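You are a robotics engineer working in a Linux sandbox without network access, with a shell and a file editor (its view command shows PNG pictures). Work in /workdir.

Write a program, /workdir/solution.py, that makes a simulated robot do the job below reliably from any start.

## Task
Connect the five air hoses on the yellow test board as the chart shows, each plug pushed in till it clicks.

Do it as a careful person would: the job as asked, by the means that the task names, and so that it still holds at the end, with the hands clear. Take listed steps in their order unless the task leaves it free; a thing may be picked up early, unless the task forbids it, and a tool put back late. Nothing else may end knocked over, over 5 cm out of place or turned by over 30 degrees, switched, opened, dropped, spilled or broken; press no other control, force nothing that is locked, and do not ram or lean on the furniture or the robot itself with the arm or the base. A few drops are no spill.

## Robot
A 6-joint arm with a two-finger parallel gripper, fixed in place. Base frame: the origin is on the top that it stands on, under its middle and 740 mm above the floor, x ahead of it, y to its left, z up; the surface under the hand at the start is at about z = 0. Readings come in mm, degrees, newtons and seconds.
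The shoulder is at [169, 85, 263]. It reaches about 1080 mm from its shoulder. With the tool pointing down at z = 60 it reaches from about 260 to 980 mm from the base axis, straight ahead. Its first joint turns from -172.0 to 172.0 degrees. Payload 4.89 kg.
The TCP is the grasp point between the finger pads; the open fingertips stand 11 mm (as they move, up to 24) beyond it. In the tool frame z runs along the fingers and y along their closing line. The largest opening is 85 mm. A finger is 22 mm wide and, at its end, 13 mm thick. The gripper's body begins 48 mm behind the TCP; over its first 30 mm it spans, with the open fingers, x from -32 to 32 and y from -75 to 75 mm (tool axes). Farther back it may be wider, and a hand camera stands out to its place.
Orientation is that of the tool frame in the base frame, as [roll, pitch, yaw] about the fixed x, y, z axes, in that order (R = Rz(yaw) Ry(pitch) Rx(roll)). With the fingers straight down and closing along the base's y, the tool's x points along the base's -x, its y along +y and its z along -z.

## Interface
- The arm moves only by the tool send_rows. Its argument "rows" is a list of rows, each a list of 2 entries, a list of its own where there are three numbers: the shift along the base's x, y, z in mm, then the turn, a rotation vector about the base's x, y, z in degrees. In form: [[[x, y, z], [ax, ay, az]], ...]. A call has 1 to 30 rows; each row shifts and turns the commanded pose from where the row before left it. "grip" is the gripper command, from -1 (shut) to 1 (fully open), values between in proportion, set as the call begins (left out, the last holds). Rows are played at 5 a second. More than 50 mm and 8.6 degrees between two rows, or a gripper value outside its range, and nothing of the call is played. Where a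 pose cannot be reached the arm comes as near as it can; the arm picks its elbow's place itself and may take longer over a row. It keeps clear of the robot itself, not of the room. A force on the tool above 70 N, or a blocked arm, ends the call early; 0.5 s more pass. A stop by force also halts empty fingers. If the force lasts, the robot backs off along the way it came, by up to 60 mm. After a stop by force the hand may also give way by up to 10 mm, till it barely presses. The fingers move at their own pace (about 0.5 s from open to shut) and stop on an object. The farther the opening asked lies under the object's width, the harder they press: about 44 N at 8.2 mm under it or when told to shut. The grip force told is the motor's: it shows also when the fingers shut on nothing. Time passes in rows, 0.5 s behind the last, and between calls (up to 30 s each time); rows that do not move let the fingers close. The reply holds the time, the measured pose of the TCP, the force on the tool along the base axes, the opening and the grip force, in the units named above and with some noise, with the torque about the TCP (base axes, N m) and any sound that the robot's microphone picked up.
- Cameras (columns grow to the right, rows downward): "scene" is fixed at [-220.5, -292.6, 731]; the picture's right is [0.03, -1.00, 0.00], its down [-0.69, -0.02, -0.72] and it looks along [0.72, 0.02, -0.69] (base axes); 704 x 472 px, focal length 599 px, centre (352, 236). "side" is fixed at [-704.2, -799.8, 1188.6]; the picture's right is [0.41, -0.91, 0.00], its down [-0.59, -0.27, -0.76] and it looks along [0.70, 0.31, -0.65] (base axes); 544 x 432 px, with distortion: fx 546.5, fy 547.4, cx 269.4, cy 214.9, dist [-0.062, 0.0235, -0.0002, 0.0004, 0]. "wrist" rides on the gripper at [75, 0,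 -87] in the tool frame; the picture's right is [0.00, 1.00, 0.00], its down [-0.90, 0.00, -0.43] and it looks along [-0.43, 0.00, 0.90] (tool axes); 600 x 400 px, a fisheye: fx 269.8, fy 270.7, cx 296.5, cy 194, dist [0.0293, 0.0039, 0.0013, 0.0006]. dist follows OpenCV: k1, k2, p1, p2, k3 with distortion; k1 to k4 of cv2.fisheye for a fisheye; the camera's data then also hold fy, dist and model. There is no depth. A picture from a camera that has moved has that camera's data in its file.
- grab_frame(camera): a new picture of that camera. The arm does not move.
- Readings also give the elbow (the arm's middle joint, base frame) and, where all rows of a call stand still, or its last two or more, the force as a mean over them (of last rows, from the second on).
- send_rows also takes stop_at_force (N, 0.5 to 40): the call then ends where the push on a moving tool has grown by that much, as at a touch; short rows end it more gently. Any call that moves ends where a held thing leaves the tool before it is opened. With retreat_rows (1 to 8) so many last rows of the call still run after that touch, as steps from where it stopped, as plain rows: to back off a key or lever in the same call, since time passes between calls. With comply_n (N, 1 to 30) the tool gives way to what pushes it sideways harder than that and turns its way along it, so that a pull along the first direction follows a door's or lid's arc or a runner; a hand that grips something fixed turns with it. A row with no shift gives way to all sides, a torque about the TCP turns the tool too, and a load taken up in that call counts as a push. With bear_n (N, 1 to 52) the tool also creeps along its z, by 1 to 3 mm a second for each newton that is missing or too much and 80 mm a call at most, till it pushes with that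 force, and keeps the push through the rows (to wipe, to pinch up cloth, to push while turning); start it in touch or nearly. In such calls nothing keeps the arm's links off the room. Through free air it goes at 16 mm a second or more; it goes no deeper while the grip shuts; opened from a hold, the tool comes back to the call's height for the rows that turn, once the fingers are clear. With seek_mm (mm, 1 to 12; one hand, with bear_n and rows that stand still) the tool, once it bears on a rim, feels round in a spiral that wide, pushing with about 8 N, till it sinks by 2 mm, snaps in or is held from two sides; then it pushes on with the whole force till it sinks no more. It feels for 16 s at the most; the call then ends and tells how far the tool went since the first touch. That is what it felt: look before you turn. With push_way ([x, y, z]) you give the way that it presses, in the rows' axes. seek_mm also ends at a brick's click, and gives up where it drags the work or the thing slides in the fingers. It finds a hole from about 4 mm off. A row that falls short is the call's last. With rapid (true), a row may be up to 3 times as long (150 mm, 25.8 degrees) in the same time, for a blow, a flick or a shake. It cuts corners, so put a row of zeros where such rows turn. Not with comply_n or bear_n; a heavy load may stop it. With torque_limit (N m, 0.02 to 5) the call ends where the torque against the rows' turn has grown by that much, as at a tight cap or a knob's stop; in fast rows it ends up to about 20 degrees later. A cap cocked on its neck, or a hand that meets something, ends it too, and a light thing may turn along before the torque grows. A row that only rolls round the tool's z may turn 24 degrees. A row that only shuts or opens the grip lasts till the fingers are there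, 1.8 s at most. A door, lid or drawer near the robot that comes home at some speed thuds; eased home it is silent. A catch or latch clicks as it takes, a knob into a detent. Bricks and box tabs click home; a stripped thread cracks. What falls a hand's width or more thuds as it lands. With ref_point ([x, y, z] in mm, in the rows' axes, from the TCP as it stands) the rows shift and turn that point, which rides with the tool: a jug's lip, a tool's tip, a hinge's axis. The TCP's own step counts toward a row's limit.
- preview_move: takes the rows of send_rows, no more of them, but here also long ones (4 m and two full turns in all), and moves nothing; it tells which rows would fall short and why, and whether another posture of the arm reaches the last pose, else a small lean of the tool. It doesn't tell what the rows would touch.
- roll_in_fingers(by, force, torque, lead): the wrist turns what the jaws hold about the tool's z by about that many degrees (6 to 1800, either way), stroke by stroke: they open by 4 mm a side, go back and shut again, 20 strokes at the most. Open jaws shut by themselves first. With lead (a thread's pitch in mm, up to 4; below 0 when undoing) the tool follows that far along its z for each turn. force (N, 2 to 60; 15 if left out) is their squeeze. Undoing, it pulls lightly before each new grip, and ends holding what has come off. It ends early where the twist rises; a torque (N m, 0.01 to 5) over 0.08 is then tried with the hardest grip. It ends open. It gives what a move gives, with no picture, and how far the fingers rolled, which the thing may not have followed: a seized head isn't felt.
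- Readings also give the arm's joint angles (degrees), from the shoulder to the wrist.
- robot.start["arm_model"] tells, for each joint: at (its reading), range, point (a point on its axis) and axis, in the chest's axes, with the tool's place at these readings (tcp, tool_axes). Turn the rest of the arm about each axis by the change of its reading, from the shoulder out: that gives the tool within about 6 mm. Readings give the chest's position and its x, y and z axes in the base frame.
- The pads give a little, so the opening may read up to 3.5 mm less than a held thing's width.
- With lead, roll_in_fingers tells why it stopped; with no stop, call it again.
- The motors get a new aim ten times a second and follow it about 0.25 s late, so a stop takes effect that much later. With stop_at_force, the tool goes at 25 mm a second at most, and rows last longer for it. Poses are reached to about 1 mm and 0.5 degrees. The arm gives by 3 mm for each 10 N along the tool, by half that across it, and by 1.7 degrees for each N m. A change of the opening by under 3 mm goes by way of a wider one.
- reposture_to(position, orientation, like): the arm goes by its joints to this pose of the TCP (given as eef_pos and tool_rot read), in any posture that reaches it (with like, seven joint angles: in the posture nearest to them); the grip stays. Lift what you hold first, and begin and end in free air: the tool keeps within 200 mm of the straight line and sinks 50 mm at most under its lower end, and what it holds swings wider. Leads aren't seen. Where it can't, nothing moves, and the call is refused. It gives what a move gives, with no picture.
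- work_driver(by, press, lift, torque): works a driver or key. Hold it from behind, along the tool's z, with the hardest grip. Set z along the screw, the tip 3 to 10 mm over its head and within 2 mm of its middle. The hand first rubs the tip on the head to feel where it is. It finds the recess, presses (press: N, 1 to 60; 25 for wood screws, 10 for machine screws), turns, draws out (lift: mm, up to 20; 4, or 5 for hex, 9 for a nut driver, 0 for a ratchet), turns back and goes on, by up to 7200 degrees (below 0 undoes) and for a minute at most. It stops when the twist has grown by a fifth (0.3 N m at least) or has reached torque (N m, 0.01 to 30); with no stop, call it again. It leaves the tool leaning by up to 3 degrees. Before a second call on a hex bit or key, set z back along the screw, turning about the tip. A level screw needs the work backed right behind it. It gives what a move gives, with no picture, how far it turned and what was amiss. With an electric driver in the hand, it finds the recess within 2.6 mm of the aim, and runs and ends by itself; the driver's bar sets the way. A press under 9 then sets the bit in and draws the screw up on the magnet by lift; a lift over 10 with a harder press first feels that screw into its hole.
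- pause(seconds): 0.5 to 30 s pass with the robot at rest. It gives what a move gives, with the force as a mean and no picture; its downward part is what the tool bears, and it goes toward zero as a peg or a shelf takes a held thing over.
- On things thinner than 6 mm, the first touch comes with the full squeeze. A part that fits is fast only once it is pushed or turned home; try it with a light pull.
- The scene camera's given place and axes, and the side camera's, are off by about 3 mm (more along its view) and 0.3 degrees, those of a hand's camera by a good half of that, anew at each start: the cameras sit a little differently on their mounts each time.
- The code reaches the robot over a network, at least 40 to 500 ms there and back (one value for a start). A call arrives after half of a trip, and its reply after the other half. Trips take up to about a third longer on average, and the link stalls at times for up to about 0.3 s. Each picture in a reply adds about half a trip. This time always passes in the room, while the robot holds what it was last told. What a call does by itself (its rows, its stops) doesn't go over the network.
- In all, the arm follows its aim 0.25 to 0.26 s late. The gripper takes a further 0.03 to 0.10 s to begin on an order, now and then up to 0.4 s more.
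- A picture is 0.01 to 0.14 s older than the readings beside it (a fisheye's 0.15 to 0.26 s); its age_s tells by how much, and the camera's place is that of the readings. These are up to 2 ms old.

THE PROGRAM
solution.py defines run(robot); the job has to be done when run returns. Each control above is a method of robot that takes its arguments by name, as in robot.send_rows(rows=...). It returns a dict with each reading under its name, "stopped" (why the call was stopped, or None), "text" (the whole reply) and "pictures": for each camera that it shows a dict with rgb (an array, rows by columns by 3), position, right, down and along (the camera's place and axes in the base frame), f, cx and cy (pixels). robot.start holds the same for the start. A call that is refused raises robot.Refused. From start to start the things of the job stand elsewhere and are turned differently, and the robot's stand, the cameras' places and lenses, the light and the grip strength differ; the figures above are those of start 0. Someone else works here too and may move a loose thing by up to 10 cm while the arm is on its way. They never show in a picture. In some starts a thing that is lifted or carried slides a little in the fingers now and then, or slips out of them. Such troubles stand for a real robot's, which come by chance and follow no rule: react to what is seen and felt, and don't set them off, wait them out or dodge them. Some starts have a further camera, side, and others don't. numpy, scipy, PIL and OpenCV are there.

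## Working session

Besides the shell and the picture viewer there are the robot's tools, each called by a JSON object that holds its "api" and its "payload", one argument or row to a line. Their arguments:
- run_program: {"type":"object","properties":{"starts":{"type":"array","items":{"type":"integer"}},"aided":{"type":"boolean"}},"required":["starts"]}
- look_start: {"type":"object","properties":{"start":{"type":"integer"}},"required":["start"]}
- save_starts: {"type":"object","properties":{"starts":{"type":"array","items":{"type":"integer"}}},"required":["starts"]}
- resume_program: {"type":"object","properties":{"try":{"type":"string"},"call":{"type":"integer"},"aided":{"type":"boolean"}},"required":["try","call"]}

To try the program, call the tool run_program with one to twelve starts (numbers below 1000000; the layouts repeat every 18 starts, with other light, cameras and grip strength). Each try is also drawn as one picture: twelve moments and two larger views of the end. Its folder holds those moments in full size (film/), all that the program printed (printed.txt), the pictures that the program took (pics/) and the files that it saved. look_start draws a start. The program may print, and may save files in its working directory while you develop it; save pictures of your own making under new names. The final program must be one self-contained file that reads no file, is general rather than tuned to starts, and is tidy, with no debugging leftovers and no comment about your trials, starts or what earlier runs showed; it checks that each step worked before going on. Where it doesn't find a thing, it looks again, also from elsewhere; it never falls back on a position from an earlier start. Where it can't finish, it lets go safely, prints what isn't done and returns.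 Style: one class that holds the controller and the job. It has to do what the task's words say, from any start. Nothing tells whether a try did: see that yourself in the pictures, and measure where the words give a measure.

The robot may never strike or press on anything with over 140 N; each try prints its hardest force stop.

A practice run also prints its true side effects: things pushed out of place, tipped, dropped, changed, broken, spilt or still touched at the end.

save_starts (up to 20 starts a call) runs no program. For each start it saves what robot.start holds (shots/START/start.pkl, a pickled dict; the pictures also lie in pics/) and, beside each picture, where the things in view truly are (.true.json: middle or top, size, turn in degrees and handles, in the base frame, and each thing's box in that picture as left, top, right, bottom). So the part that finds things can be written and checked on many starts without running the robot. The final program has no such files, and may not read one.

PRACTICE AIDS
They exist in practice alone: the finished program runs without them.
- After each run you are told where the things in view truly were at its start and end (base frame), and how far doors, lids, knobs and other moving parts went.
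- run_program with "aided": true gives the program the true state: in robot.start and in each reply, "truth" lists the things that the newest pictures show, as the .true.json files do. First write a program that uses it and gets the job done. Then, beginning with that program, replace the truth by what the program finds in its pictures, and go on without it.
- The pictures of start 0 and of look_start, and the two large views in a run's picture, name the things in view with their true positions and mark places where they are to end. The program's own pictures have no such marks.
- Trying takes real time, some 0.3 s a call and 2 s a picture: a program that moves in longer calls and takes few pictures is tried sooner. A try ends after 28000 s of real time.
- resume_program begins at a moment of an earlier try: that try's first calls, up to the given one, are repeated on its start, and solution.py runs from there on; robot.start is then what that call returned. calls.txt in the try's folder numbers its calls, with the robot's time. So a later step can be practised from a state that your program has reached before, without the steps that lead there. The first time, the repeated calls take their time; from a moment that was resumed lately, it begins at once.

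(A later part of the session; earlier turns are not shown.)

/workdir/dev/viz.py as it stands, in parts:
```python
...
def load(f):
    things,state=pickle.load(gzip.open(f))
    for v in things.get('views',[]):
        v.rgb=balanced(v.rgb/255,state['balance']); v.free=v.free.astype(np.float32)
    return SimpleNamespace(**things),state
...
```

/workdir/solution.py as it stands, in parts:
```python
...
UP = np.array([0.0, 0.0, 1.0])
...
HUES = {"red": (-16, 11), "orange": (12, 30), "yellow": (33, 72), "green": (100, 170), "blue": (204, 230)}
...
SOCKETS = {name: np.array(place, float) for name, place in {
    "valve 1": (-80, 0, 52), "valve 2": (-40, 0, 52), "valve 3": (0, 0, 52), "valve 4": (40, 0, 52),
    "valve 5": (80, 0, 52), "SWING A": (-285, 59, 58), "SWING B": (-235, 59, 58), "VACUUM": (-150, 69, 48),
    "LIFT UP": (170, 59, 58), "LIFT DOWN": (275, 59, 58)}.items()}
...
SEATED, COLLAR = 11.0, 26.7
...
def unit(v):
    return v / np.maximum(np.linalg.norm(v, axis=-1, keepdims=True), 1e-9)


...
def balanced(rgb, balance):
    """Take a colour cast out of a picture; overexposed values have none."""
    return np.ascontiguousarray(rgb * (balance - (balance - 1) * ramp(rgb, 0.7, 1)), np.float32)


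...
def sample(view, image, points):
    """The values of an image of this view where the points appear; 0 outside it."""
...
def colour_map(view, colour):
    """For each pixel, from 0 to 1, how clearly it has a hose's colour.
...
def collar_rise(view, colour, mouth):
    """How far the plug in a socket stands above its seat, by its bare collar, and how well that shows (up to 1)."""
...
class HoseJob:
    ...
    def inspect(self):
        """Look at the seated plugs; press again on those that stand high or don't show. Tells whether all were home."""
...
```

View /workdir/runs/034_start137/film.png

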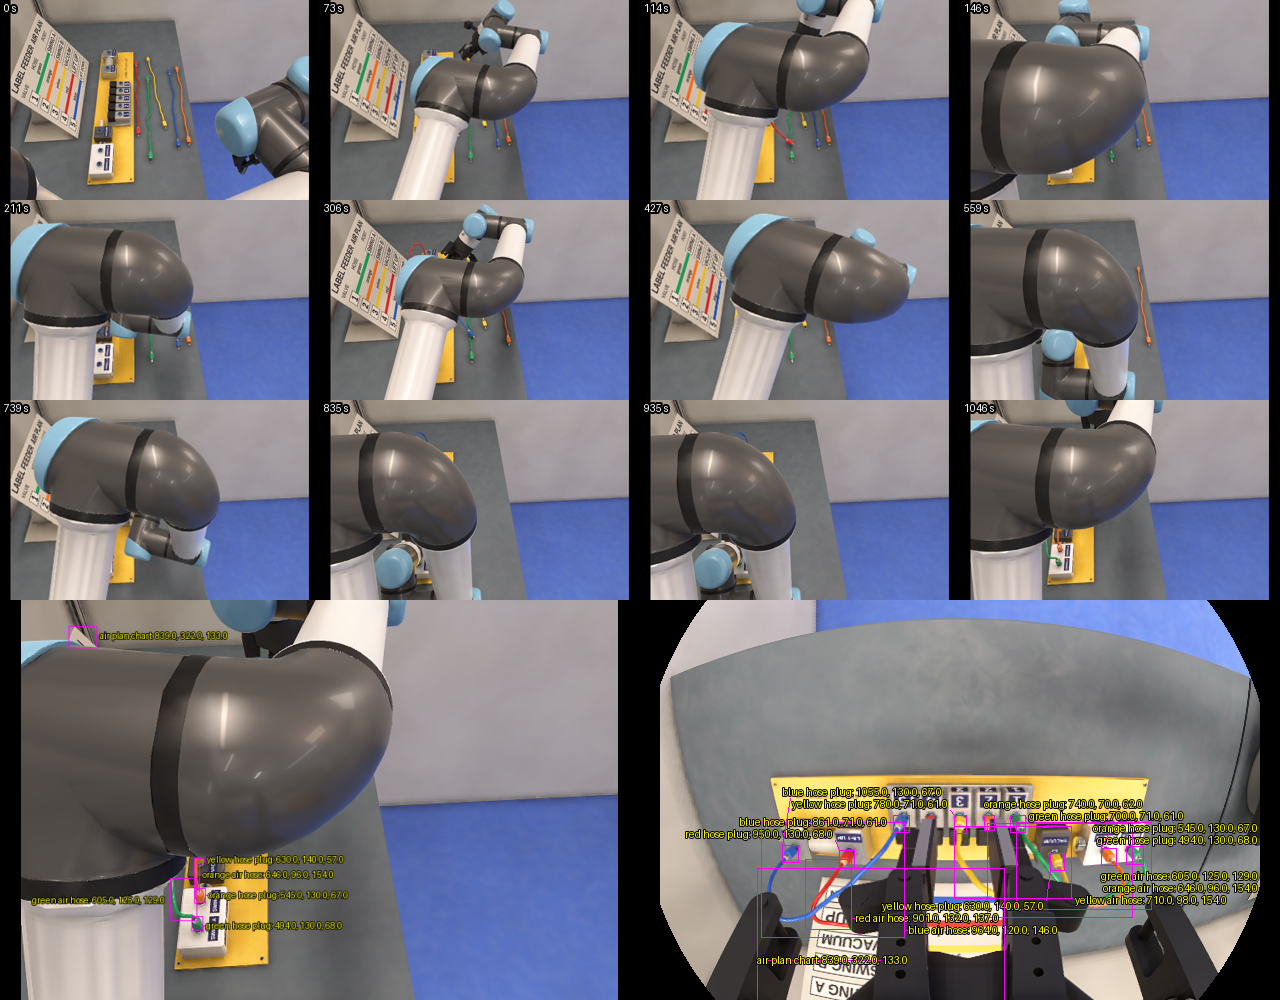

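{"api": "run_program", "payload": {
  "starts": [139,140,141,142,143,144,145,146,147],
  "aided": true
}}

```text
start 139: the program ran to its end; ended at 875 s after 337 calls; force stops 0; side effects: none; picture: runs/035_start139/film.png
truly, at the start (base frame, mm): green air hose middle [104.0, 453.0, 4.0]; green hose plug middle [135.0, 265.0, 7.0], turned -76.0 degrees; green hose plug middle [84.0, 643.0, 7.0], turned -82.0 degrees; orange air hose middle [265.0, 533.0, 4.0]; orange hose plug middle [277.0, 342.0, 7.0], turned -93.0 degrees; orange hose plug middle [252.0, 723.0, 7.0], turned -90.0 degrees; yellow air hose middle [168.0, 352.0, 4.0]; yellow hose plug middle [148.0, 162.0, 7.0], turned -103.0 degrees; yellow hose plug middle [186.0, 542.0, 7.0], turned -100.0 degrees; red air hose middle [142.0, 558.0, 4.0]; red hose plug middle [137.0, 367.0, 7.0], turned -82.0 degrees; red hose plug middle [140.0, 748.0, 7.0], turned -95.0 degrees; blue air hose middle [224.0, 477.0, 4.0]; blue hose plug middle [241.0, 287.0, 7.0], turned -72.0 degrees; blue hose plug middle [207.0, 667.0, 7.0], turned -107.0 degrees; air plan chart middle [-173.0, 418.0, 133.0], turned 91.0 degrees
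truly, at the end (base frame, mm): green air hose middle [-6.0, 302.0, 150.0]; green hose plug middle [29.0, 400.0, 61.0], turned 60.0 degrees; green hose plug middle [-30.0, 195.0, 67.0], turned -22.0 degrees; orange air hose middle [-4.0, 346.0, 154.0]; orange hose plug middle [-30.0, 245.0, 67.0], turned 91.0 degrees; orange hose plug middle [29.0, 440.0, 61.0], turned -17.0 degrees; yellow air hose middle [-10.0, 401.0, 154.0]; yellow hose plug middle [-40.0, 330.0, 57.0], turned -175.0 degrees; yellow hose plug middle [29.0, 480.0, 61.0], turned 123.0 degrees; red air hose middle [2.0, 585.0, 162.0]; red hose plug middle [-30.0, 650.0, 67.0], turned -86.0 degrees; red hose plug middle [29.0, 520.0, 61.0], turned 122.0 degrees; blue air hose middle [-4.0, 654.0, 154.0]; blue hose plug middle [29.0, 560.0, 61.0], turned 163.0 degrees; blue hose plug middle [-29.0, 755.0, 67.0], turned 14.0 degrees; air plan chart middle [-173.0, 418.0, 133.0], turned 91.0 degrees
[529] MISHAP0 rock SWING B 14 10.22 ['snap'] None
[875] SEATED 10 True setbacks 0

start 140: the program ran to its end; ended at 991 s after 419 calls; force stops 0; side effects: none; picture: runs/035_start140/film.png
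truly, at the start (base frame, mm): green air hose middle [64.0, 340.0, 34.0]; green hose plug middle [102.0, 160.0, 7.0], turned 89.0 degrees; green hose plug middle [-33.0, 495.0, 50.0], turned -166.0 degrees; orange air hose middle [210.0, 549.0, 4.0]; orange hose plug middle [245.0, 361.0, 7.0], turned -84.0 degrees; orange hose plug middle [176.0, 737.0, 7.0], turned -77.0 degrees; yellow air hose middle [126.0, 430.0, 18.0]; yellow hose plug middle [-44.0, 363.0, 40.0], turned -84.0 degrees; yellow hose plug middle [263.0, 555.0, 8.0], turned 138.0 degrees; red air hose middle [162.0, 417.0, 11.0]; red hose plug middle [230.0, 239.0, 7.0], turned 111.0 degrees; red hose plug middle [94.0, 596.0, 7.0], turned 110.0 degrees; blue air hose middle [205.0, 353.0, 5.0]; blue hose plug middle [184.0, 163.0, 7.0], turned -86.0 degrees; blue hose plug middle [227.0, 543.0, 7.0], turned 82.0 degrees; air plan chart middle [-195.0, 421.0, 133.0], turned 95.0 degrees
truly, at the end (base frame, mm): green air hose middle [-4.0, 302.0, 150.0]; green hose plug middle [29.0, 400.0, 61.0], turned 59.0 degrees; green hose plug middle [-30.0, 195.0, 67.0], turned -65.0 degrees; orange air hose middle [3.0, 348.0, 155.0]; orange hose plug middle [29.0, 440.0, 61.0], turned 161.0 degrees; orange hose plug middle [-29.0, 245.0, 67.0], turned -91.0 degrees; yellow air hose middle [6.0, 407.0, 153.0]; yellow hose plug middle [-40.0, 330.0, 57.0], turned 88.0 degrees; yellow hose plug middle [29.0, 480.0, 61.0], turned -140.0 degrees; red air hose middle [0.0, 586.0, 162.0]; red hose plug middle [29.0, 520.0, 61.0], turned 69.0 degrees; red hose plug middle [-30.0, 650.0, 67.0], turned 39.0 degrees; blue air hose middle [-6.0, 655.0, 153.0]; blue hose plug middle [29.0, 560.0, 61.0],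 turned 165.0 degrees; blue hose plug middle [-30.0, 755.0, 67.0], turned -25.0 degrees; air plan chart middle [-195.0, 421.0, 133.0], turned 95.0 degrees
[422] MISHAP0 rock valve 3 14 12.2 ['snap'] None
[991] SEATED 10 True setbacks 0

start 141: the program ran to its end; ended at 1049 s after 432 calls; force stops 0; side effects: none; picture: runs/035_start141/film.png
truly, at the start (base frame, mm): green air hose middle [147.0, 353.0, 12.0]; green hose plug middle [147.0, 162.0, 7.0], turned 87.0 degrees; green hose plug middle [135.0, 543.0, 8.0], turned 96.0 degrees; orange air hose middle [210.0, 561.0, 4.0]; orange hose plug middle [202.0, 370.0, 7.0], turned -99.0 degrees; orange hose plug middle [212.0, 752.0, 7.0], turned -93.0 degrees; yellow air hose middle [128.0, 363.0, 4.0]; yellow hose plug middle [180.0, 179.0, 7.0], turned -73.0 degrees; yellow hose plug middle [85.0, 549.0, 7.0], turned -84.0 degrees; red air hose middle [67.0, 395.0, 34.0]; red hose plug middle [-88.0, 296.0, 35.0], turned 14.0 degrees; red hose plug middle [191.0, 531.0, 7.0], turned 13.0 degrees; blue air hose middle [253.0, 427.0, 4.0]; blue hose plug middle [262.0, 236.0, 7.0], turned -74.0 degrees; blue hose plug middle [244.0, 617.0, 7.0], turned -109.0 degrees; air plan chart middle [-210.0, 414.0, 133.0], turned 99.0 degrees
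truly, at the end (base frame, mm): green air hose middle [-12.0, 301.0, 150.0]; green hose plug middle [-30.0, 195.0, 67.0], turned 155.0 degrees; green hose plug middle [29.0, 400.0, 61.0], turned -121.0 degrees; orange air hose middle [-5.0, 348.0, 154.0]; orange hose plug middle [29.0, 440.0, 61.0], turned 164.0 degrees; orange hose plug middle [-30.0, 245.0, 67.0], turned -54.0 degrees; yellow air hose middle [-5.0, 399.0, 154.0]; yellow hose plug middle [29.0, 480.0, 61.0], turned -51.0 degrees; yellow hose plug middle [-40.0, 330.0, 57.0], turned -1.0 degrees; red air hose middle [-1.0, 587.0, 162.0]; red hose plug middle [-30.0, 651.0, 67.0], turned -139.0 degrees; red hose plug middle [29.0, 520.0, 62.0], turned -109.0 degrees; blue air hose middle [-8.0, 654.0, 153.0]; blue hose plug middle [-29.0, 755.0, 67.0], turned 171.0 degrees; blue hose plug middle [29.0, 560.0, 61.0], turned -15.0 degrees; air plan chart middle [-210.0, 414.0, 133.0], turned 99.0 degrees
[150] MISHAP0 over the edge
[329] MISHAP0 rock valve 4 14 11.67 ['snap'] None
[958] MISHAP0 free end not at once 2
[1049] SEATED 10 True setbacks 0

start 142: the program ran to its end; ended at 1070 s after 450 calls; force stops 0; side effects: none; picture: runs/035_start142/film.png
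truly, at the start (base frame, mm): green air hose middle [819.0, -71.0, 10.0]; green hose plug middle [629.0, -53.0, 8.0], turned -3.0 degrees; green hose plug middle [1009.0, -95.0, 8.0], turned -7.0 degrees; orange air hose middle [849.0, -131.0, 8.0]; orange hose plug middle [670.0, -198.0, 7.0], turned 106.0 degrees; orange hose plug middle [1021.0, -48.0, 7.0], turned -59.0 degrees; yellow air hose middle [691.0, -50.0, 5.0]; yellow hose plug middle [509.0, 5.0, 7.0], turned 177.0 degrees; yellow hose plug middle [870.0, -115.0, 17.0], turned 111.0 degrees; red air hose middle [720.0, -14.0, 6.0]; red hose plug middle [530.0, -33.0, 8.0], turned 6.0 degrees; red hose plug middle [911.0, 6.0, 7.0], turned -179.0 degrees; blue air hose middle [829.0, -120.0, 4.0]; blue hose plug middle [639.0, -99.0, 7.0], turned -171.0 degrees; blue hose plug middle [1018.0, -146.0, 7.0], turned 151.0 degrees
truly, at the end (base frame, mm): green air hose middle [602.0, 88.0, 108.0]; green hose plug middle [495.0, 130.0, 68.0], turned 91.0 degrees; green hose plug middle [701.0, 71.0, 61.0], turned 44.0 degrees; orange air hose middle [647.0, 101.0, 153.0]; orange hose plug middle [740.0, 71.0, 61.0], turned -177.0 degrees; orange hose plug middle [545.0, 130.0, 67.0], turned 106.0 degrees; yellow air hose middle [712.0, 97.0, 153.0]; yellow hose plug middle [630.0, 139.0, 57.0], turned 12.0 degrees; yellow hose plug middle [780.0, 71.0, 62.0], turned 175.0 degrees; red air hose middle [883.0, 102.0, 162.0]; red hose plug middle [820.0, 71.0, 61.0], turned -25.0 degrees; red hose plug middle [950.0, 129.0, 67.0], turned -90.0 degrees; blue air hose middle [962.0, 111.0, 151.0]; blue hose plug middle [861.0, 71.0, 61.0], turned 112.0 degrees; blue hose plug middle [1055.0, 129.0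, 67.0], turned -63.0 degrees; air plan chart middle [811.0, 331.0, 133.0], turned 2.0 degrees
[442] MISHAP0 rock valve 1 14 11.16 ['snap'] None
[661] MISHAP0 free end not at once 3
[891] MISHAP0 press again SWING B 11.85
[920] MISHAP0 press again SWING B 2.98
Setback: the fingers did not get the orange plug
[932] MISHAP RuntimeError('the fingers did not get the orange plug')
[948] MISHAP0 press again SWING B 5.72
Setback: the fingers did not get the orange plug
[960] MISHAP RuntimeError('the fingers did not get the orange plug')
[976] MISHAP0 press again SWING B 12.11
[1006] MISHAP0 press again SWING B 13.93
Setback: the fingers did not get the orange plug
[1018] MISHAP RuntimeError('the fingers did not get the orange plug')
[1035] MISHAP0 press again SWING B 13.81
Setback: the fingers did not get the orange plug
[1048] MISHAP RuntimeError('the fingers did not get the orange plug')
[1070] SEATED 10 True setbacks 4

start 143: the program ran to its end; ended at 1145 s after 395 calls; force stops 0; side effects: none; picture: runs/035_start143/film.png
truly, at the start (base frame, mm): green air hose middle [121.0, 364.0, 7.0]; green hose plug middle [94.0, 175.0, 7.0], turned -70.0 degrees; green hose plug middle [168.0, 548.0, 7.0], turned 71.0 degrees; orange air hose middle [271.0, 404.0, 4.0]; orange hose plug middle [281.0, 213.0, 7.0], turned -77.0 degrees; orange hose plug middle [262.0, 595.0, 7.0], turned -88.0 degrees; yellow air hose middle [190.0, 396.0, 7.0]; yellow hose plug middle [112.0, 223.0, 7.0], turned -75.0 degrees; yellow hose plug middle [290.0, 558.0, 8.0], turned 55.0 degrees; red air hose middle [142.0, 417.0, 6.0]; red hose plug middle [218.0, 243.0, 7.0], turned 119.0 degrees; red hose plug middle [91.0, 601.0, 7.0], turned -99.0 degrees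; blue air hose middle [195.0, 497.0, 4.0]; blue hose plug middle [231.0, 309.0, 7.0], turned -78.0 degrees; blue hose plug middle [153.0, 683.0, 7.0], turned -95.0 degrees
truly, at the end (base frame, mm): green air hose middle [-3.0, 304.0, 149.0]; green hose plug middle [-30.0, 195.0, 67.0], turned 153.0 degrees; green hose plug middle [29.0, 400.0, 61.0], turned -121.0 degrees; orange air hose middle [-6.0, 344.0, 154.0]; orange hose plug middle [-29.0, 245.0, 68.0], turned 89.0 degrees; orange hose plug middle [29.0, 440.0, 61.0], turned -17.0 degrees; yellow air hose middle [-7.0, 400.0, 154.0]; yellow hose plug middle [29.0, 480.0, 61.0], turned -51.0 degrees; yellow hose plug middle [-39.0, 330.0, 57.0], turned -1.0 degrees; red air hose middle [-1.0, 586.0, 162.0]; red hose plug middle [29.0, 520.0, 62.0], turned 72.0 degrees; red hose plug middle [-30.0, 651.0, 67.0], turned 38.0 degrees; blue air hose middle [-6.0, 654.0, 154.0]; blue hose plug middle [29.0, 560.0, 61.0], turned 165.0 degrees; blue hose plug middle [-30.0, 755.0, 67.0], turned 16.0 degrees; air plan chart middle [-233.0, 439.0, 133.0], turned 100.0 degrees
Setback: a move ended early (stopped in row 8: the held thing left the tool; the commanded pose is now the measured one)
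[552] MISHAP RuntimeError('a move ended early (stopped in row 8: the held thing left the tool; the commanded pose is now the measured
[1117] MISHAP0 rock SWING B 13 10.54 ['snap'] None
[1145] SEATED 10 True setbacks 1

start 144: the program ran to its end; ended at 868 s after 338 calls; force stops 0; side effects: none; picture: runs/035_start144/film.png
truly, at the start (base frame, mm): green air hose middle [437.0, -216.0, 5.0]; green hose plug middle [255.0, -161.0, 16.0], turned 158.0 degrees; green hose plug middle [625.0, -246.0, 7.0], turned 173.0 degrees; orange air hose middle [540.0, -345.0, 4.0]; orange hose plug middle [349.0, -357.0, 7.0], turned 179.0 degrees; orange hose plug middle [730.0, -332.0, 7.0], turned -179.0 degrees; yellow air hose middle [383.0, -312.0, 4.0]; yellow hose plug middle [192.0, -320.0, 7.0], turned 177.0 degrees; yellow hose plug middle [574.0, -309.0, 7.0], turned 176.0 degrees; red air hose middle [507.0, -226.0, 7.0]; red hose plug middle [331.0, -295.0, 7.0], turned 30.0 degrees; red hose plug middle [694.0, -194.0, 7.0], turned -178.0 degrees; blue air hose middle [467.0, -329.0, 4.0]; blue hose plug middle [276.0, -327.0, 7.0], turned -176.0 degrees; blue hose plug middle [658.0, -326.0, 7.0], turned 171.0 degrees; air plan chart middle [544.0, 121.0, 133.0], turned -11.0 degrees
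truly, at the end (base frame, mm): green air hose middle [300.0, -91.0, 150.0]; green hose plug middle [400.0, -128.0, 61.0], turned -47.0 degrees; green hose plug middle [195.0, -70.0, 67.0], turned -130.0 degrees; orange air hose middle [348.0, -98.0, 154.0]; orange hose plug middle [440.0, -129.0, 61.0], turned 65.0 degrees; orange hose plug middle [245.0, -70.0, 67.0], turned -157.0 degrees; yellow air hose middle [399.0, -96.0, 154.0]; yellow hose plug middle [480.0, -129.0, 61.0], turned -151.0 degrees; yellow hose plug middle [330.0, -61.0, 57.0], turned -101.0 degrees; red air hose middle [585.0, -102.0, 161.0]; red hose plug middle [520.0, -128.0, 61.0], turned -148.0 degrees; red hose plug middle [650.0, -70.0, 67.0], turned 8.0 degrees; blue air hose middle [651.0, -99.0, 154.0]; blue hose plug middle [755.0, -70.0, 67.0], turned -179.0 degrees; blue hose plug middle [560.0, -129.0, 61.0], turned -64.0 degrees; air plan chart middle [544.0, 121.0, 133.0], turned -11.0 degrees
[645] MISHAP0 rock SWING A 9 12.74 ['snap'] None
[868] SEATED 10 True setbacks 0

start 145: the program ran to its end; ended at 1063 s after 370 calls; force stops 0; side effects: none; picture: runs/035_start145/film.png
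truly, at the start (base frame, mm): green air hose middle [436.0, -244.0, 4.0]; green hose plug middle [245.0, -237.0, 7.0], turned -179.0 degrees; green hose plug middle [627.0, -252.0, 7.0], turned 175.0 degrees; orange air hose middle [557.0, -361.0, 4.0]; orange hose plug middle [366.0, -364.0, 7.0], turned 175.0 degrees; orange hose plug middle [748.0, -355.0, 7.0], turned -178.0 degrees; yellow air hose middle [471.0, -287.0, 4.0]; yellow hose plug middle [280.0, -289.0, 7.0], turned 174.0 degrees; yellow hose plug middle [662.0, -285.0, 7.0], turned 176.0 degrees; red air hose middle [505.0, -222.0, 4.0]; red hose plug middle [317.0, -187.0, 7.0], turned 170.0 degrees; red hose plug middle [695.0, -232.0, 7.0], turned 176.0 degrees; blue air hose middle [424.0, -328.0, 4.0]; blue hose plug middle [237.0, -360.0, 7.0], turned -149.0 degrees; blue hose plug middle [615.0, -324.0, 7.0], turned 152.0 degrees; air plan chart middle [431.0, 107.0, 133.0], turned 10.0 degrees
truly, at the end (base frame, mm): green air hose middle [300.0, -92.0, 150.0]; green hose plug middle [400.0, -129.0, 61.0], turned -70.0 degrees; green hose plug middle [195.0, -70.0, 67.0], turned -130.0 degrees; orange air hose middle [347.0, -94.0, 154.0]; orange hose plug middle [245.0, -70.0, 67.0], turned 16.0 degrees; orange hose plug middle [440.0, -129.0, 61.0], turned -112.0 degrees; yellow air hose middle [400.0, -93.0, 154.0]; yellow hose plug middle [480.0, -129.0, 61.0], turned -151.0 degrees; yellow hose plug middle [330.0, -60.0, 57.0], turned -101.0 degrees; red air hose middle [584.0, -101.0, 162.0]; red hose plug middle [650.0, -70.0, 67.0], turned -173.0 degrees; red hose plug middle [520.0, -128.0, 61.0], turned 31.0 degrees; blue air hose middle [650.0, -97.0, 154.0]; blue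 hose plug middle [560.0, -129.0, 61.0], turned 106.0 degrees; blue hose plug middle [755.0, -70.0, 67.0], turned -1.0 degrees; air plan chart middle [460.0, 104.0, 133.0], turned 10.0 degrees
Setback: the green plug sits badly in the fingers
[348] MISHAP RuntimeError('the green plug sits badly in the fingers')
[593] MISHAP0 free end not at once 2
[1063] SEATED 10 True setbacks 1

start 146: the program ran to its end; ended at 934 s after 370 calls; force stops 0; side effects: none; picture: runs/035_start146/film.png
truly, at the start (base frame, mm): green air hose middle [-15.0, 377.0, 38.0]; green hose plug middle [156.0, 406.0, 14.0], turned 36.0 degrees; green hose plug middle [-158.0, 267.0, 10.0], turned 3.0 degrees; orange air hose middle [162.0, 506.0, 5.0]; orange hose plug middle [183.0, 316.0, 7.0], turned -88.0 degrees; orange hose plug middle [127.0, 693.0, 8.0], turned 73.0 degrees; yellow air hose middle [136.0, 375.0, 6.0]; yellow hose plug middle [86.0, 191.0, 7.0], turned -88.0 degrees; yellow hose plug middle [207.0, 552.0, 8.0], turned 63.0 degrees; red air hose middle [129.0, 450.0, 8.0]; red hose plug middle [234.0, 295.0, 8.0], turned 133.0 degrees; red hose plug middle [84.0, 630.0, 7.0], turned -92.0 degrees; blue air hose middle [109.0, 569.0, 7.0]; blue hose plug middle [82.0, 382.0, 14.0], turned -180.0 degrees; blue hose plug middle [173.0, 748.0, 7.0], turned -113.0 degrees
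truly, at the end (base frame, mm): green air hose middle [-4.0, 296.0, 152.0]; green hose plug middle [29.0, 400.0, 61.0], turned -121.0 degrees; green hose plug middle [-30.0, 195.0, 67.0], turned 110.0 degrees; orange air hose middle [3.0, 349.0, 154.0]; orange hose plug middle [29.0, 440.0, 61.0], turned 165.0 degrees; orange hose plug middle [-29.0, 245.0, 67.0], turned -91.0 degrees; yellow air hose middle [-2.0, 402.0, 154.0]; yellow hose plug middle [-40.0, 330.0, 57.0], turned 180.0 degrees; yellow hose plug middle [29.0, 480.0, 61.0], turned 130.0 degrees; red air hose middle [0.0, 586.0, 162.0]; red hose plug middle [29.0, 520.0, 62.0], turned 71.0 degrees; red hose plug middle [-30.0, 650.0, 67.0], turned 40.0 degrees; blue air hose middle [-5.0, 655.0, 154.0]; blue hose plug middle [-29.0, 755.0, 67.0], turned -152.0 degrees; blue hose plug middle [29.0, 560.0, 61.0], turned -17.0 degrees; air plan chart middle [-222.0, 431.0, 133.0], turned 74.0 degrees
[182] MISHAP0 rock valve 4 14 11.2 ['snap'] None
[909] MISHAP0 rock LIFT DOWN 14 11.4 ['snap'] None
[934] SEATED 10 True setbacks 0

start 147: the program ran to its end; ended at 875 s after 335 calls; force stops 0; side effects: none; picture: runs/035_start147/film.png
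truly, at the start (base frame, mm): green air hose middle [130.0, 473.0, 5.0]; green hose plug middle [144.0, 283.0, 7.0], turned -96.0 degrees; green hose plug middle [105.0, 662.0, 14.0], turned -64.0 degrees; orange air hose middle [277.0, 543.0, 4.0]; orange hose plug middle [278.0, 351.0, 7.0], turned -96.0 degrees; orange hose plug middle [275.0, 733.0, 7.0], turned -94.0 degrees; yellow air hose middle [188.0, 523.0, 7.0]; yellow hose plug middle [187.0, 333.0, 7.0], turned -74.0 degrees; yellow hose plug middle [215.0, 712.0, 7.0], turned 79.0 degrees; red air hose middle [96.0, 571.0, 4.0]; red hose plug middle [85.0, 380.0, 7.0], turned -73.0 degrees; red hose plug middle [104.0, 762.0, 7.0], turned -112.0 degrees; blue air hose middle [187.0, 577.0, 4.0]; blue hose plug middle [221.0, 389.0, 7.0], turned -77.0 degrees; blue hose plug middle [135.0, 760.0, 7.0], turned -81.0 degrees
truly, at the end (base frame, mm): green air hose middle [-13.0, 298.0, 148.0]; green hose plug middle [29.0, 400.0, 61.0], turned 59.0 degrees; green hose plug middle [-30.0, 195.0, 67.0], turned -5.0 degrees; orange air hose middle [-11.0, 345.0, 153.0]; orange hose plug middle [-29.0, 245.0, 67.0], turned 145.0 degrees; orange hose plug middle [29.0, 439.0, 61.0], turned -25.0 degrees; yellow air hose middle [-7.0, 399.0, 154.0]; yellow hose plug middle [29.0, 480.0, 61.0], turned -55.0 degrees; yellow hose plug middle [-40.0, 330.0, 57.0], turned -1.0 degrees; red air hose middle [-6.0, 581.0, 161.0]; red hose plug middle [-30.0, 650.0, 67.0], turned -169.0 degrees; red hose plug middle [29.0, 520.0, 61.0], turned -20.0 degrees; blue air hose middle [-5.0, 654.0, 154.0]; blue hose plug middle [29.0, 560.0, 61.0], turned 164.0 degrees; blue hose plug middle [-29.0, 755.0, 68.0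], turned 28.0 degrees; air plan chart middle [-242.0, 438.0, 133.0], turned 98.0 degrees
[848] MISHAP0 rock LIFT DOWN 14 11.18 ['snap'] None
[875] SEATED 10 True setbacks 0
```

```bash
cd /workdir/runs; awk -F'[][]' '$2>820 && $2<900' 034_start135/log.txt | cut -c1-220; echo; awk -F'[][]' '$2>825 && $2<965' 034_start137/log.txt | cut -c1-220
```

```text
[842]  plug [273.4, 58.9, 100.0] [0.0, 90.0, 0.0] [14.1] -0.96 0.3 true off [-0.4, 0.2, 0.4, 0.0, -0.0]
[851] feel 1 True 1.15
[851] lean 1.89 0.6 35.83
[856] push True 5.31 [0.0, 0.86] [0.2, 0.1, -3.5] []
[866] seek  it sank and bears again, or is h 12.13 [1.59, 1.32] ['snap']
[868] press True 12.1 [-2.6, -0.2, 0.6] ['snap']
[871] MISHAP RuntimeError('a move ended early (the arm fell short)')
[881] landed [-111.73, 101.89, 18.0] 205.18 282.94
[888]  plug [18.5, -58.6, 14.9] [213.0, 38.0, -8.0] [0.13, 0.15] -0.23 1.0 true off [-2.1, -2.1, 0.4, -3.6, 1.3]
[888] dear 44.42 43.11 {'yellow': 17}
[888] MISHAP RuntimeError("the blue hose can't be swept to a better spot")
[898] landed [-18.36, -6.7, 18.0] 204.82 284.47

[835]  plug [-235.1, 58.4, 100.5] [-180.0, 90.0, 0.0] [14.1] -2.05 0.9 true off [1.5, -0.2, -10.2, -3.0, 8.9]
[844] feel -1 True 0.92
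[844] lean 1.5 1.0 43.6
[848] push True -2.4 [0.13, 0.24] [1.9, 0.8, 3.3] []
[853] seek  it sank and bears again, or is h 4.94 [3.17, 1.33] []
[857] MISHAP0 rock SWING B 7 7.72 [] None
[860] MISHAP0 rock SWING B 2 12.4 [] stopped in row 13: the held thing left the tool; t
[863] press True 13.25 [2.5, 2.0, 4.5] []
[863] MISHAP0 no click SWING B
[866]  plug [-234.6, 58.0, 99.2] [-180.0, 90.0, 0.0] [0.1] -3.69 -0.22 true off [43.2, -50.6, 9.1, -47.3, 32.3]
[866] MISHAP RuntimeError('the orange plug sits badly in the fingers')
[883] grasps orange[18, -158, 7]=5
[883] moves  {'orange'} o18=5 o18a=38
[883] CHOSE orange  
[901]  plug [17.1, -158.2, 6.8] [319.0, 1.0, 1.0] [0.15, 0.13, 0.11] 0.66 1.0 true off [0.5, -0.3, -0.3, -0.1, 0.7]
[901] grasp 32.24 {}
[908] hold 14.3 35.5 [-4.64, 0.0, 21.77] 41.9
[908] landing 43.05 SWING B 285.0 29.14
[908] steer 88.24 [315, 315, 300, 285, 270, 255, 225, 195, 180, 165, 150, 135, 120, 105, 120, 135, 150, 165, 180, 180] 59.68
[935]  plug [-235.6, 59.1, 99.7] [-180.0, 90.0, 0.0] [13.9] 0.57 0.85 true off [0.7, -0.5, -0.8, 0.0, -0.0]
[944] feel -1 True -0.18
[944] lean -0.29 1.0 41.61
[948] push True 1.05 [0.27, -0.31] [-0.7, 0.8, 2.0] []
[953] seek  it sank and bears again, or is h 8.01 [0.21, -0.42] []
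[957] MISHAP0 rock SWING B 7 12.12 ['snap'] None
[959] press True 12.02 [1.5, -3.6, 1.8] ['snap']
```

```bash
cd /workdir/runs; awk -F'[][]' '$2>385' 035_start142/log.txt | grep -vE "inspect (valve|VAC|LIFT)" | cut -c1-200; ls 035_start142/pics | tail -60 | tr '\n' ' '; cat ../dev/pm.py
```

```text
[389] hold 14.0 32.8 [-6.88, 0.0, 22.02] 49.2
[389] landing 30.61 valve 1 325.0 18.29
[389] steer 47.94 [330, 315, 315, 300, 285, 255, 240, 225, 210, 195, 180, 165, 160, 160, 175, 190, 205, 220, 220, 220] 23.32
[412]  plug [-78.3, 0.9, 92.3] [-140.0, 90.0, 0.0] [14.3] -1.51 0.48 true off [-1.0, 0.2, 1.1, 1.5, -6.5]
[423] feel 1 True -0.9
[423] lean -1.48 1.0 47.72
[427] push True 0.86 [0.17, -0.24] [0.5, -1.9, 1.1] []
[438] seek  it sank and bears again, or is h 7.66 [-1.36, -0.96] []
[442] MISHAP0 rock valve 1 14 11.16 ['snap'] None
[444] press True 11.27 [0.7, 0.2, 0.3] ['snap']
[453] landed [24.15, 18.35, 18.0] 348.24 283.92
[480]  plug [195.9, -56.2, 13.7] [339.0, 37.0, 22.0] [0.14, 0.14, 0.13] -0.3 1.0 true off [-1.5, -0.2, 0.8, -1.6, 4.2]
[480] grasp 4.6 {}
[487] hold 13.8 32.7 [-1.9, -0.0, 21.1] 49.13
[487] steer 22.61 [318, 307, 297, 296, 296, 295, 285, 284, 275] 14.1
[501]  plug [-284.8, 58.2, 99.9] [-85.0, 90.0, 0.0] [13.8] -0.97 0.89 true off [-0.4, -0.4, 1.3, -1.0, 12.4]
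[512] feel 1 True 3.23
[512] lean 5.29 1.0 54.41
[516] push True 3.12 [0.12, -0.19] [-0.1, 0.8, -0.4] []
[520] seek  it sank and bears again, or is h 11.27 [0.24, -1.34] ['snap']
[522] press True 11.28 [-0.2, 0.4, 0.3] ['snap']
[526] untwist green 295.36 valve 1 285.0 220.0 cost 5.44
[526] grip seated valve 1 0.0 5.44 42.0 285.0
[535] hold 14.6 32.8 [-0.84, -0.0, 23.25] 41.8
[539] swivelled [3.5, -2.8, 1.8] [-0.07, -0.15, -0.1] 14.0 ['snap']
[541] press True 12.48 [0.7, -1.8, 0.6] ['snap']
[545] untwist green 230.36 valve 1 285.0 220.0 cost 5.44
[545] grip seated valve 1 0.0 5.44 42.0 285.0
[554] hold 14.2 32.6 [-0.82, 0.0, 20.35] 42.0
[558] swivelled [-3.4, -2.3, 0.7] [-0.09, 0.07, 0.01] 14.2 ['snap']
[560] press True 12.03 [1.5, 1.6, -1.1] ['snap']
[575] grasps orange[-107, -268, 7]=67b orange[246, -127, 7]=2 blue[-139, -169, 7]=2 blue[237, -216, 7]=7
[575] moves   o246=-46 o246a=-22 b237=-17 b237a=16 o-107=19 o-107a=43 o>b
[575] CHOSE orange  
[601]  plug [245.8, -127.1, 7.6] [25.0, 1.0, -1.0] [0.14, 0.13, 0.11] 0.61 1.0 true off [-1.2, -0.2, -0.8, -0.1, 1.2]
[601] grasp 23.66 {}
[608] hold 14.2 32.7 [-6.39, -0.0, 21.16] 42.3
[608] landing 42.82 SWING B 265.0 38.0
[608] steer 90.39 [30, 30, 30, 45, 60, 60, 60, 60, 60, 60, 60, 75, 85, 85, 115, 130, 145, 160, 175, 180] 50.66
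[631]  plug [-234.2, 60.2, 101.2] [-180.0, 90.0, 0.0] [14.2] -1.58 -0.02 true off [-0.1, 0.3, -0.2, 0.0, -0.0]
[641] feel -1 True 0.18
[641] lean 0.29 1.0 42.59
[645] push True 0.91 [0.15, 1.09] [2.0, 2.4, 1.7] []
[649] seek  it sank and bears again, or is h 11.73 [-1.07, -0.14] ['snap']
[651] press True 11.73 [0.4, 0.4, 1.3] ['snap']
[661] MISHAP0 free end not at once 3
[671] landed [91.18, 65.88, 18.0] 326.42 282.7
[683]  plug [-0.9, -94.9, 17.2] [318.0, 48.0, 11.0] [0.15, 0.15, 0.11] 0.71 1.0 true off [-0.5, -0.2, 0.1, -0.0, 1.4]
[683] grasp 5.85 {}
[690] hold 13.9 32.7 [-0.5, 0.0, 22.76] 49.06
[690] steer 10.96 [319, 311, 302, 294, 286, 278, 270, 271, 270] 10.12
[697]  plug [-40.0, 2.0, 90.5] [-90.0, 90.0, 0.0] [13.9] -1.19 0.84 true off [-0.8, -0.0, 1.0, -0.0, 3.0]
[708] feel 1 True 1.02
[708] lean 1.67 1.0 50.72
[713] push True 3.85 [0.24, 0.23] [0.8, -0.8, -2.6] []
[722] seek  it sank and bears again, or is h 11.6 [0.11, -0.55] ['snap']
[724] press True 11.6 [-0.6, 1.6, 0.5] ['snap']
[739] grasps blue[-139, -155, 7]=2 blue[235, -216, 7]=7
[739] moves   b-139=-56 b235=-51 b-139a=-23 b235a=-18
[739] CHOSE blue  
[757]  plug [-138.3, -154.7, 7.3] [168.0, -1.0, 0.0] [0.11, 0.11, 0.12] 0.22 1.0 true off [-1.0, 0.8, -0.5, 2.9, -0.7]
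[757] grasp 39.44 {}
[764] hold 13.8 32.6 [-5.05, 0.0, 21.07] 42.1
[764] landing 74.83 valve 5 205.0 -11.81
[764] steer 48.01 [165, 165, 165, 180, 180, 180, 180, 180, 195, 210, 240, 300, 310, 310, 310, 310, 295, 295, 295, 290] 25.36
[790]  plug [81.2, -1.3, 93.4] [-70.0, 90.0, 0.0] [13.8] -1.81 0.75 true off [-0.9, -0.4, 0.5, -3.8, 1.8]
[800] feel 1 True 0.2
[800] lean 0.32 1.0 42.42
[804] push True 2.14 [0.09, -0.17] [0.6, 2.1, -0.4] []
[808] seek  it sank and bears again, or is h 10.92 [0.09, -0.76] ['snap']
[811] press True 10.89 [0.2, 0.6, 1.5] ['snap']
[819] landed [-11.76, 4.16, 18.0] 191.79 275.58
[830]  plug [-186.4, -54.4, 15.0] [203.0, 48.0, -20.0] [0.18, 0.19, 0.17] -0.22 1.0 true off [-0.5, -0.4, 1.9, -2.1, 6.5]
[830] grasp 18.09 {}
[837] hold 19.7 32.7 [0.21, 0.0, 22.65] 48.99
[837] steer 42.75 [202, 213, 224, 224, 225, 225, 236, 236, 240] 13.79
[851]  plug [274.2, 58.7, 100.1] [-120.0, 90.0, 0.0] [19.7] -1.31 0.91 true off [-0.2, 0.1, 2.8, 2.5, 8.6]
[861] feel 1 True 3.82
[861] lean 6.25 1.0 55.24
[866] push True 3.22 [0.27, 0.57] [-0.2, 0.3, -0.7] []
[870] seek  it sank and bears again, or is h 11.26 [-0.3, 0.05] ['snap']
[872] press True 11.31 [0.1, 0.2, -0.8] ['snap']
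[891] inspect SWING A [[0.0, 0.9], [-0.0, 0.9]]
[891] inspect SWING B [[-2.0, 0.5], [11.9, 0.7]]
[891] MISHAP0 press again SWING B 11.85
[891] grip seated SWING B 11.85 13.48 56.0 260.0
[903] hold 14.8 33.0 [0.12, 0.0, 22.52] 55.9
[905] press True 0.59 [-3.4, -0.2, 2.4] []
[920] inspect SWING A [[0.6, 0.9], [0.2, 0.9]]
[920] inspect SWING B [[-2.1, 0.6], [8.0, 0.6]]
[920] MISHAP0 press again SWING B 2.98
[920] grip seated SWING B 2.98 13.48 56.0 260.0
[931] touch [-1.13, -0.74, -9.48]
[932] closed 26.2 [-1.09, -0.73, -10.07]
[932] MISHAP RuntimeError('the fingers did not get the orange plug')
[948] inspect SWING A [[0.3, 0.9], [-0.1, 0.9]]
[948] inspect SWING B [[-0.8, 0.7], [12.2, 0.8]]
[948] MISHAP0 press again SWING B 5.72
[948] grip seated SWING B 5.72 13.48 56.0 260.0
[959] touch [0.4, -0.15, -6.49]
[960] closed 26.2 [-0.31, 0.09, -7.4]
[960] MISHAP RuntimeError('the fingers did not get the orange plug')
[976] inspect SWING A [[0.1, 0.9], [0.1, 0.9]]
[976] inspect SWING B [[-1.7, 0.4], [12.1, 0.8]]
[976] MISHAP0 press again SWING B 12.11
[976] grip seated SWING B 12.11 13.48 56.0 260.0
[988] hold 13.8 32.5 [2.47, -0.0, 24.46] 56.2
[991] press True 0.48 [-0.2, -2.3, -0.4] []
[1006] inspect SWING A [[0.7, 0.9], [0.3, 0.9]]
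[1006] inspect SWING B [[-1.9, 0.4], [13.9, 0.9]]
[1006] MISHAP0 press again SWING B 13.93
[1006] grip seated SWING B 13.93 13.48 56.0 260.0
[1018] closed 5.6 [-1.18, -0.28, -2.88]
[1018] MISHAP RuntimeError('the fingers did not get the orange plug')
[1035] inspect SWING A [[0.2, 0.9], [0.2, 0.9]]
[1035] inspect SWING B [[-0.0, 0.4], [13.8, 0.9]]
[1035] MISHAP0 press again SWING B 13.81
[1035] grip seated SWING B 13.81 13.48 56.0 260.0
[1048] closed 7.2 [-1.53, 0.53, -5.25]
[1048] MISHAP RuntimeError('the fingers did not get the orange plug')
[1065] inspect SWING A [[0.2, 0.9], [-0.0, 0.9]]
[1065] inspect SWING B [[-1.5, 0.7], [5.1, 0.9]]
[1070] SEATED 10 True setbacks 4
403_wrist.json 403_wrist.png 409_scene.json 409_scene.png 414_wrist.json 414_wrist.png 416_wrist.json 416_wrist.png 418_wrist.json 418_wrist.png 420_wrist.json 420_wrist.png 422_wrist.json 422_wrist.png 427_scene.json 427_scene.png 432_wrist.json 432_wrist.png 434_wrist.json 434_wrist.png 436_wrist.json 436_wrist.png 438_wrist.json 438_wrist.png 440_wrist.json 440_wrist.png 449_wrist.json 449_wrist.png 451_wrist.json 451_wrist.png 453_wrist.json 453_wrist.png 455_wrist.json 455_wrist.png 457_wrist.json 457_wrist.png 463_scene.json 463_scene.png 468_wrist.json 468_wrist.png 470_wrist.json 470_wrist.png 472_wrist.json 472_wrist.png 474_wrist.json 474_wrist.png 476_wrist.json 476_wrist.png 481_scene.json 481_scene.png 486_wrist.json 486_wrist.png 488_wrist.json 488_wrist.png 490_wrist.json 490_wrist.png 492_wrist.json 492_wrist.png 494_wrist.json 494_wrist.png import sys,glob
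from PIL import Image,ImageDraw
d=sys.argv[1]; ns=sys.argv[2:]
fs=[f for n in ns for f in sorted(glob.glob(f'/workdir/runs/{d}/pics/{int(n):03d}_*.png'))]
c=3 if len(fs)>4 else 2
W,H=600,400
M=Image.new('RGB',(W*c,H*((len(fs)+c-1)//c)))
for i,f in enumerate(fs):
    im=Image.open(f).convert('RGB').resize((W,H)); ImageDraw.Draw(im).text((5,5),f.split('/')[-1],fill=(255,255,0)); M.paste(im,(i%c*W,i//c*H))
M.save('/tmp/a.png')
```

```bash
cd /workdir/runs; ls 035_start142/pics | grep png | tr '\n' ' ' | sed 's/_wrist.png//g; s/_scene.png/s/g'; echo; awk '{print}' 035_start142/calls.txt | grep grab | awk '{print $1,$2,$3,$4,$5,$6}' | sed -n '55,112p' | tr '\n' ';' | cut -c1-3500
```

```text
000s 000_side.png 000 003 006 009 011 014 016 019 021 023 026 029 031 034 046s 047 061 063 066 068 077 089s 091 093 095 098 101 103 105 116s 117 130 132 134 136 144 165s 167 169 171 173 176 178 180 189s 190 203 205 209 212 220 248s 250 252 254 256 260 262 264 273s 274 285 287 290 292 294 296 298 300 306 317s 319 321 323 325 327 329 331 340s 341 352 354 356 358 366 376s 378 380 382 384 386 395 397 399 401 403 409s 414 416 418 420 422 427s 432 434 436 438 440 449 451 453 455 457 463s 468 470 472 474 476 481s 486 488 490 492 494 
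219 575.4 s grab_frame  ;222 594.3 s grab_frame  ;224 597.8 s grab_frame  ;226 601.4 s grab_frame  ;234 631.3 s grab_frame  ;235 631.6 s grab_frame  ;246 661.0 s grab_frame  ;248 663.8 s grab_frame  ;250 666.4 s grab_frame  ;252 668.5 s grab_frame  ;254 671.4 s grab_frame  ;256 677.9 s grab_frame  ;258 680.8 s grab_frame  ;260 683.4 s grab_frame  ;266 697.5 s grab_frame  ;276 728.3 s grab_frame  ;278 731.5 s grab_frame  ;280 734.0 s grab_frame  ;282 736.2 s grab_frame  ;284 739.0 s grab_frame  ;286 750.4 s grab_frame  ;288 753.7 s grab_frame  ;290 757.1 s grab_frame  ;298 790.3 s grab_frame  ;299 790.7 s grab_frame  ;310 819.2 s grab_frame  ;312 823.1 s grab_frame  ;314 826.1 s grab_frame  ;316 830.3 s grab_frame  ;323 850.9 s grab_frame  ;333 876.1 s grab_frame  ;335 881.7 s grab_frame  ;337 884.2 s grab_frame  ;339 886.7 s grab_frame  ;341 889.0 s grab_frame  ;343 891.4 s grab_frame  ;352 911.0 s grab_frame  ;354 913.5 s grab_frame  ;356 915.9 s grab_frame  ;358 918.1 s grab_frame  ;360 920.5 s grab_frame  ;365 932.2 s grab_frame  ;370 938.8 s grab_frame  ;372 941.2 s grab_frame  ;374 943.7 s grab_frame  ;376 945.9 s grab_frame  ;378 948.3 s grab_frame  ;383 960.2 s grab_frame  ;388 966.6 s grab_frame  ;390 969.1 s grab_frame  ;392 971.5 s grab_frame  ;394 973.7 s grab_frame  ;396 976.1 s grab_frame  ;405 996.1 s grab_frame  ;407 998.6 s grab_frame  ;409 1001.0 s grab_frame  ;411 1003.2 s grab_frame  ;413 1005.8 s grab_frame  ;
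```

```bash
cd /workdir/dev; python3 pm.py 035_start142 248 285 378 380 382 494
```

```text
(no output)
```

View /tmp/a.png

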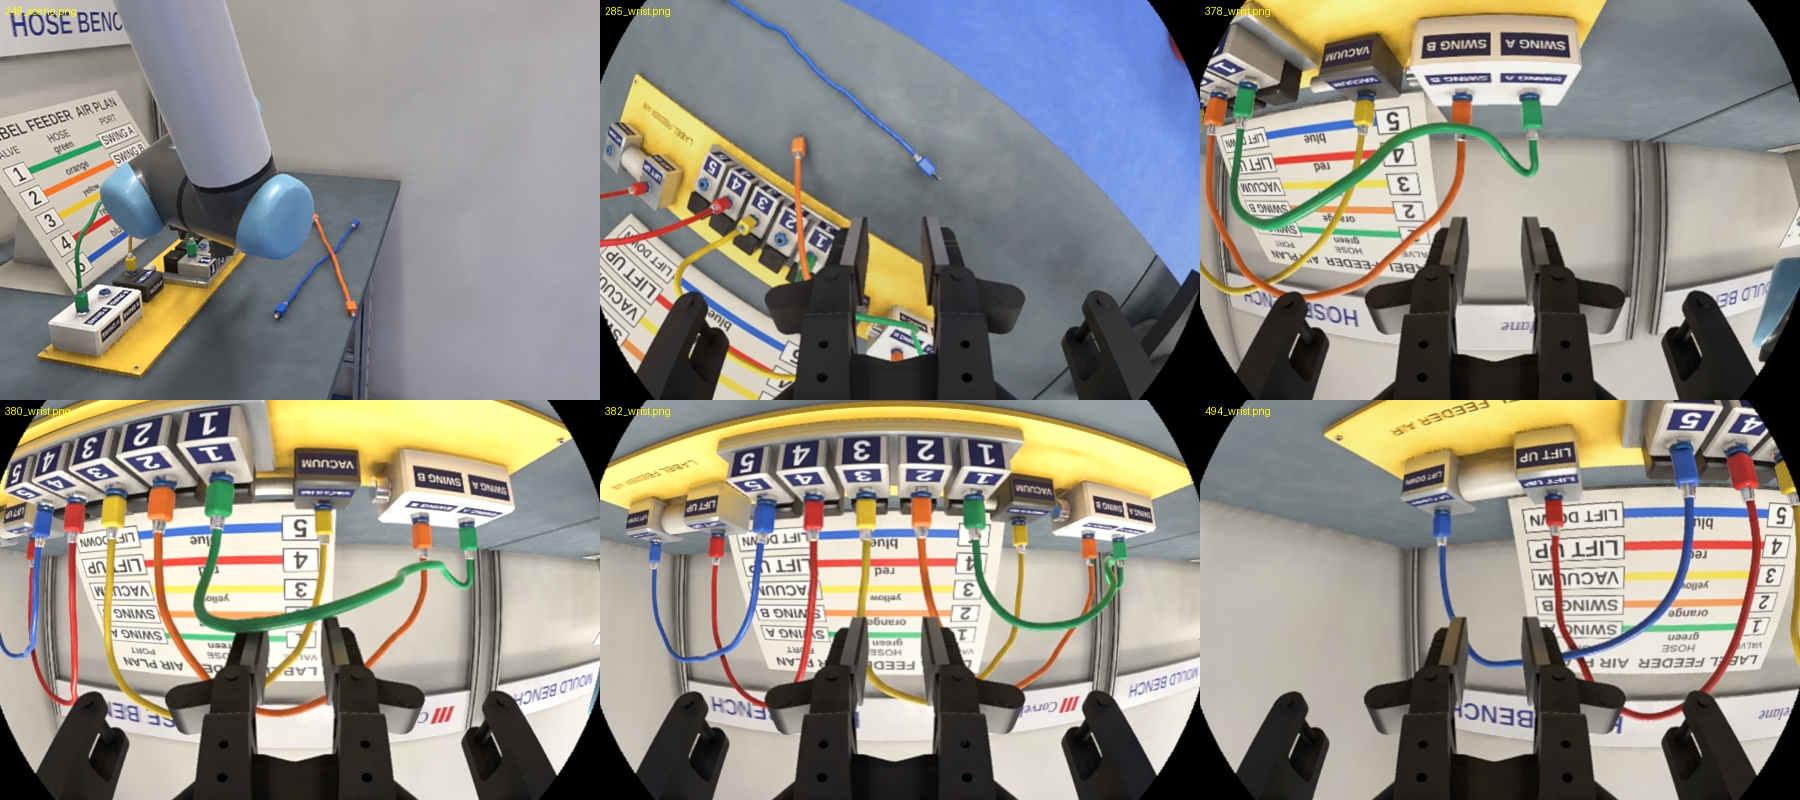

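```bash
cd /workdir/dev; grep -nE " (86[0-9]|87[0-9])\.[0-9] s" ../runs/034_start135/calls.txt | cut -c1-330; cat > o70.py <<'E'
import pickle,gzip,glob,sys
from viz import *
import solution as S
def new_rise(view, colour, mouth):
    step = 0.2
    front = unit((view.position - mouth) * (1, 1, 0))
    heights, sides = np.arange(-13, 23.1, step)[:, None, None], np.arange(-5, 5.1, step)[:, None]
    points = mouth + 4 * front + (COLLAR + heights) * UP + sides * np.cross(UP, front)
    shown = {name: sample(view, colour_map(view, name), points) for name in HUES}
    hidden = np.maximum.reduce([shown[name] for name in HUES if name != colour])
    image = 2 * shown[colour] - 1
    pattern = np.outer(np.where(np.abs(np.arange(-9, 9.1, step)) < 4, -1, 1), np.ones(15)).astype(np.float32)
    scores = (cv2.matchTemplate(image, pattern, cv2.TM_CCORR) - 2*cv2.matchTemplate(hidden, (pattern<0).astype(np.float32), cv2.TM_CCORR)) / pattern.size
    rows = np.nonzero(scores > scores.max() - 0.06)[0]
    return step * rows.mean() - 4, scores.max()
R=[]
for k in sorted(glob.glob('/workdir/runs/0%s_*/k*inspect.pkl'%sys.argv[1])):
    t,s=pickle.load(gzip.open(k)); V=t['views']
    for v in V:
        v.rgb=balanced(v.rgb/255,s['balance']); v.free=v.free.astype(np.float32)
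    for sock,c in s['seated'].items():
        col=SOCKETS[sock]+COLLAR*UP
        for v in V:
            if sample(v,v.free,col)>0.9 and np.linalg.norm(v.position-col)<290:
                R.append((k[14:],sock,*collar_rise(v,c,SOCKETS[sock]),*new_rise(v,c,SOCKETS[sock])))
pickle.dump(R,open('/tmp/R.pkl','wb'))
A=np.array([r[2:] for r in R]); print(len(A))
for n,(r,s) in (('old',A[:,:2].T),('new',A[:,2:].T)):
    ok=s>0.5; print(n,ok.mean(),np.percentile(r[ok],[0.5,5,50,95,99.5]).round(2),(r[ok]>1.6).sum())
for r in R:
    if (r[3]>.5 and r[2]>1.6) or (r[5]>.5 and r[4]>1.6): print(r[0],r[1],np.round(r[2:],2))
E
python3 o70.py "[23][4589]"
```

```text
323:323 865.7 s send_rows
324:324 867.7 s send_rows
325:325 869.1 s send_rows
326:326 870.9 s send_rows
327:327 870.9 s grab_frame
328:328 871.9 s send_rows
329:329 873.1 s send_rows
330:330 879.8 s send_rows
2058
old 0.9936831875607386 [-0.9  -0.52  0.15  1.07  1.89] 18
new 0.9912536443148688 [-0.85 -0.5   0.15  1.05  1.6 ] 11
024_start27/k1027_inspect.pkl SWING B [1.98 0.9  1.85 0.82]
024_start27/k1027_inspect.pkl SWING B [1.89 0.89 1.8  0.8 ]
024_start35/k1058_inspect.pkl valve 4 [1.9  0.92 1.85 0.92]
024_start35/k1058_inspect.pkl SWING B [1.63 0.89 1.54 0.83]
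024_start35/k1096_inspect.pkl valve 4 [1.88 0.91 1.85 0.89]
025_start51/k0881_inspect.pkl valve 4 [1.48 0.93 1.63 0.87]
025_start51/k0881_inspect.pkl valve 4 [2.32 0.92 2.32 0.92]
028_start88/k1080_inspect.pkl VACUUM [1.61 0.81 1.6  0.81]
028_start88/k1162_inspect.pkl VACUUM [1.72 0.84 1.72 0.83]
028_start88/k1182_inspect.pkl VACUUM [1.66 0.87 1.6  0.81]
028_start88/k1203_inspect.pkl VACUUM [2.06 0.79 1.98 0.77]
028_start88/k1203_inspect.pkl VACUUM [1.77 0.84 1.75 0.83]
035_start142/k0891_inspect.pkl SWING B [11.85  0.7   0.42  0.52]
035_start142/k0920_inspect.pkl SWING B [8.01 0.57 0.09 0.32]
035_start142/k0948_inspect.pkl SWING B [12.22  0.79 -0.08  0.56]
035_start142/k0976_inspect.pkl SWING B [12.11  0.75  0.5   0.6 ]
035_start142/k1006_inspect.pkl SWING B [13.93  0.88  0.82  0.78]
035_start142/k1035_inspect.pkl SWING B [13.81  0.94  0.83  0.79]
035_start142/k1065_inspect.pkl SWING B [5.06 0.91 0.33 0.84]
```

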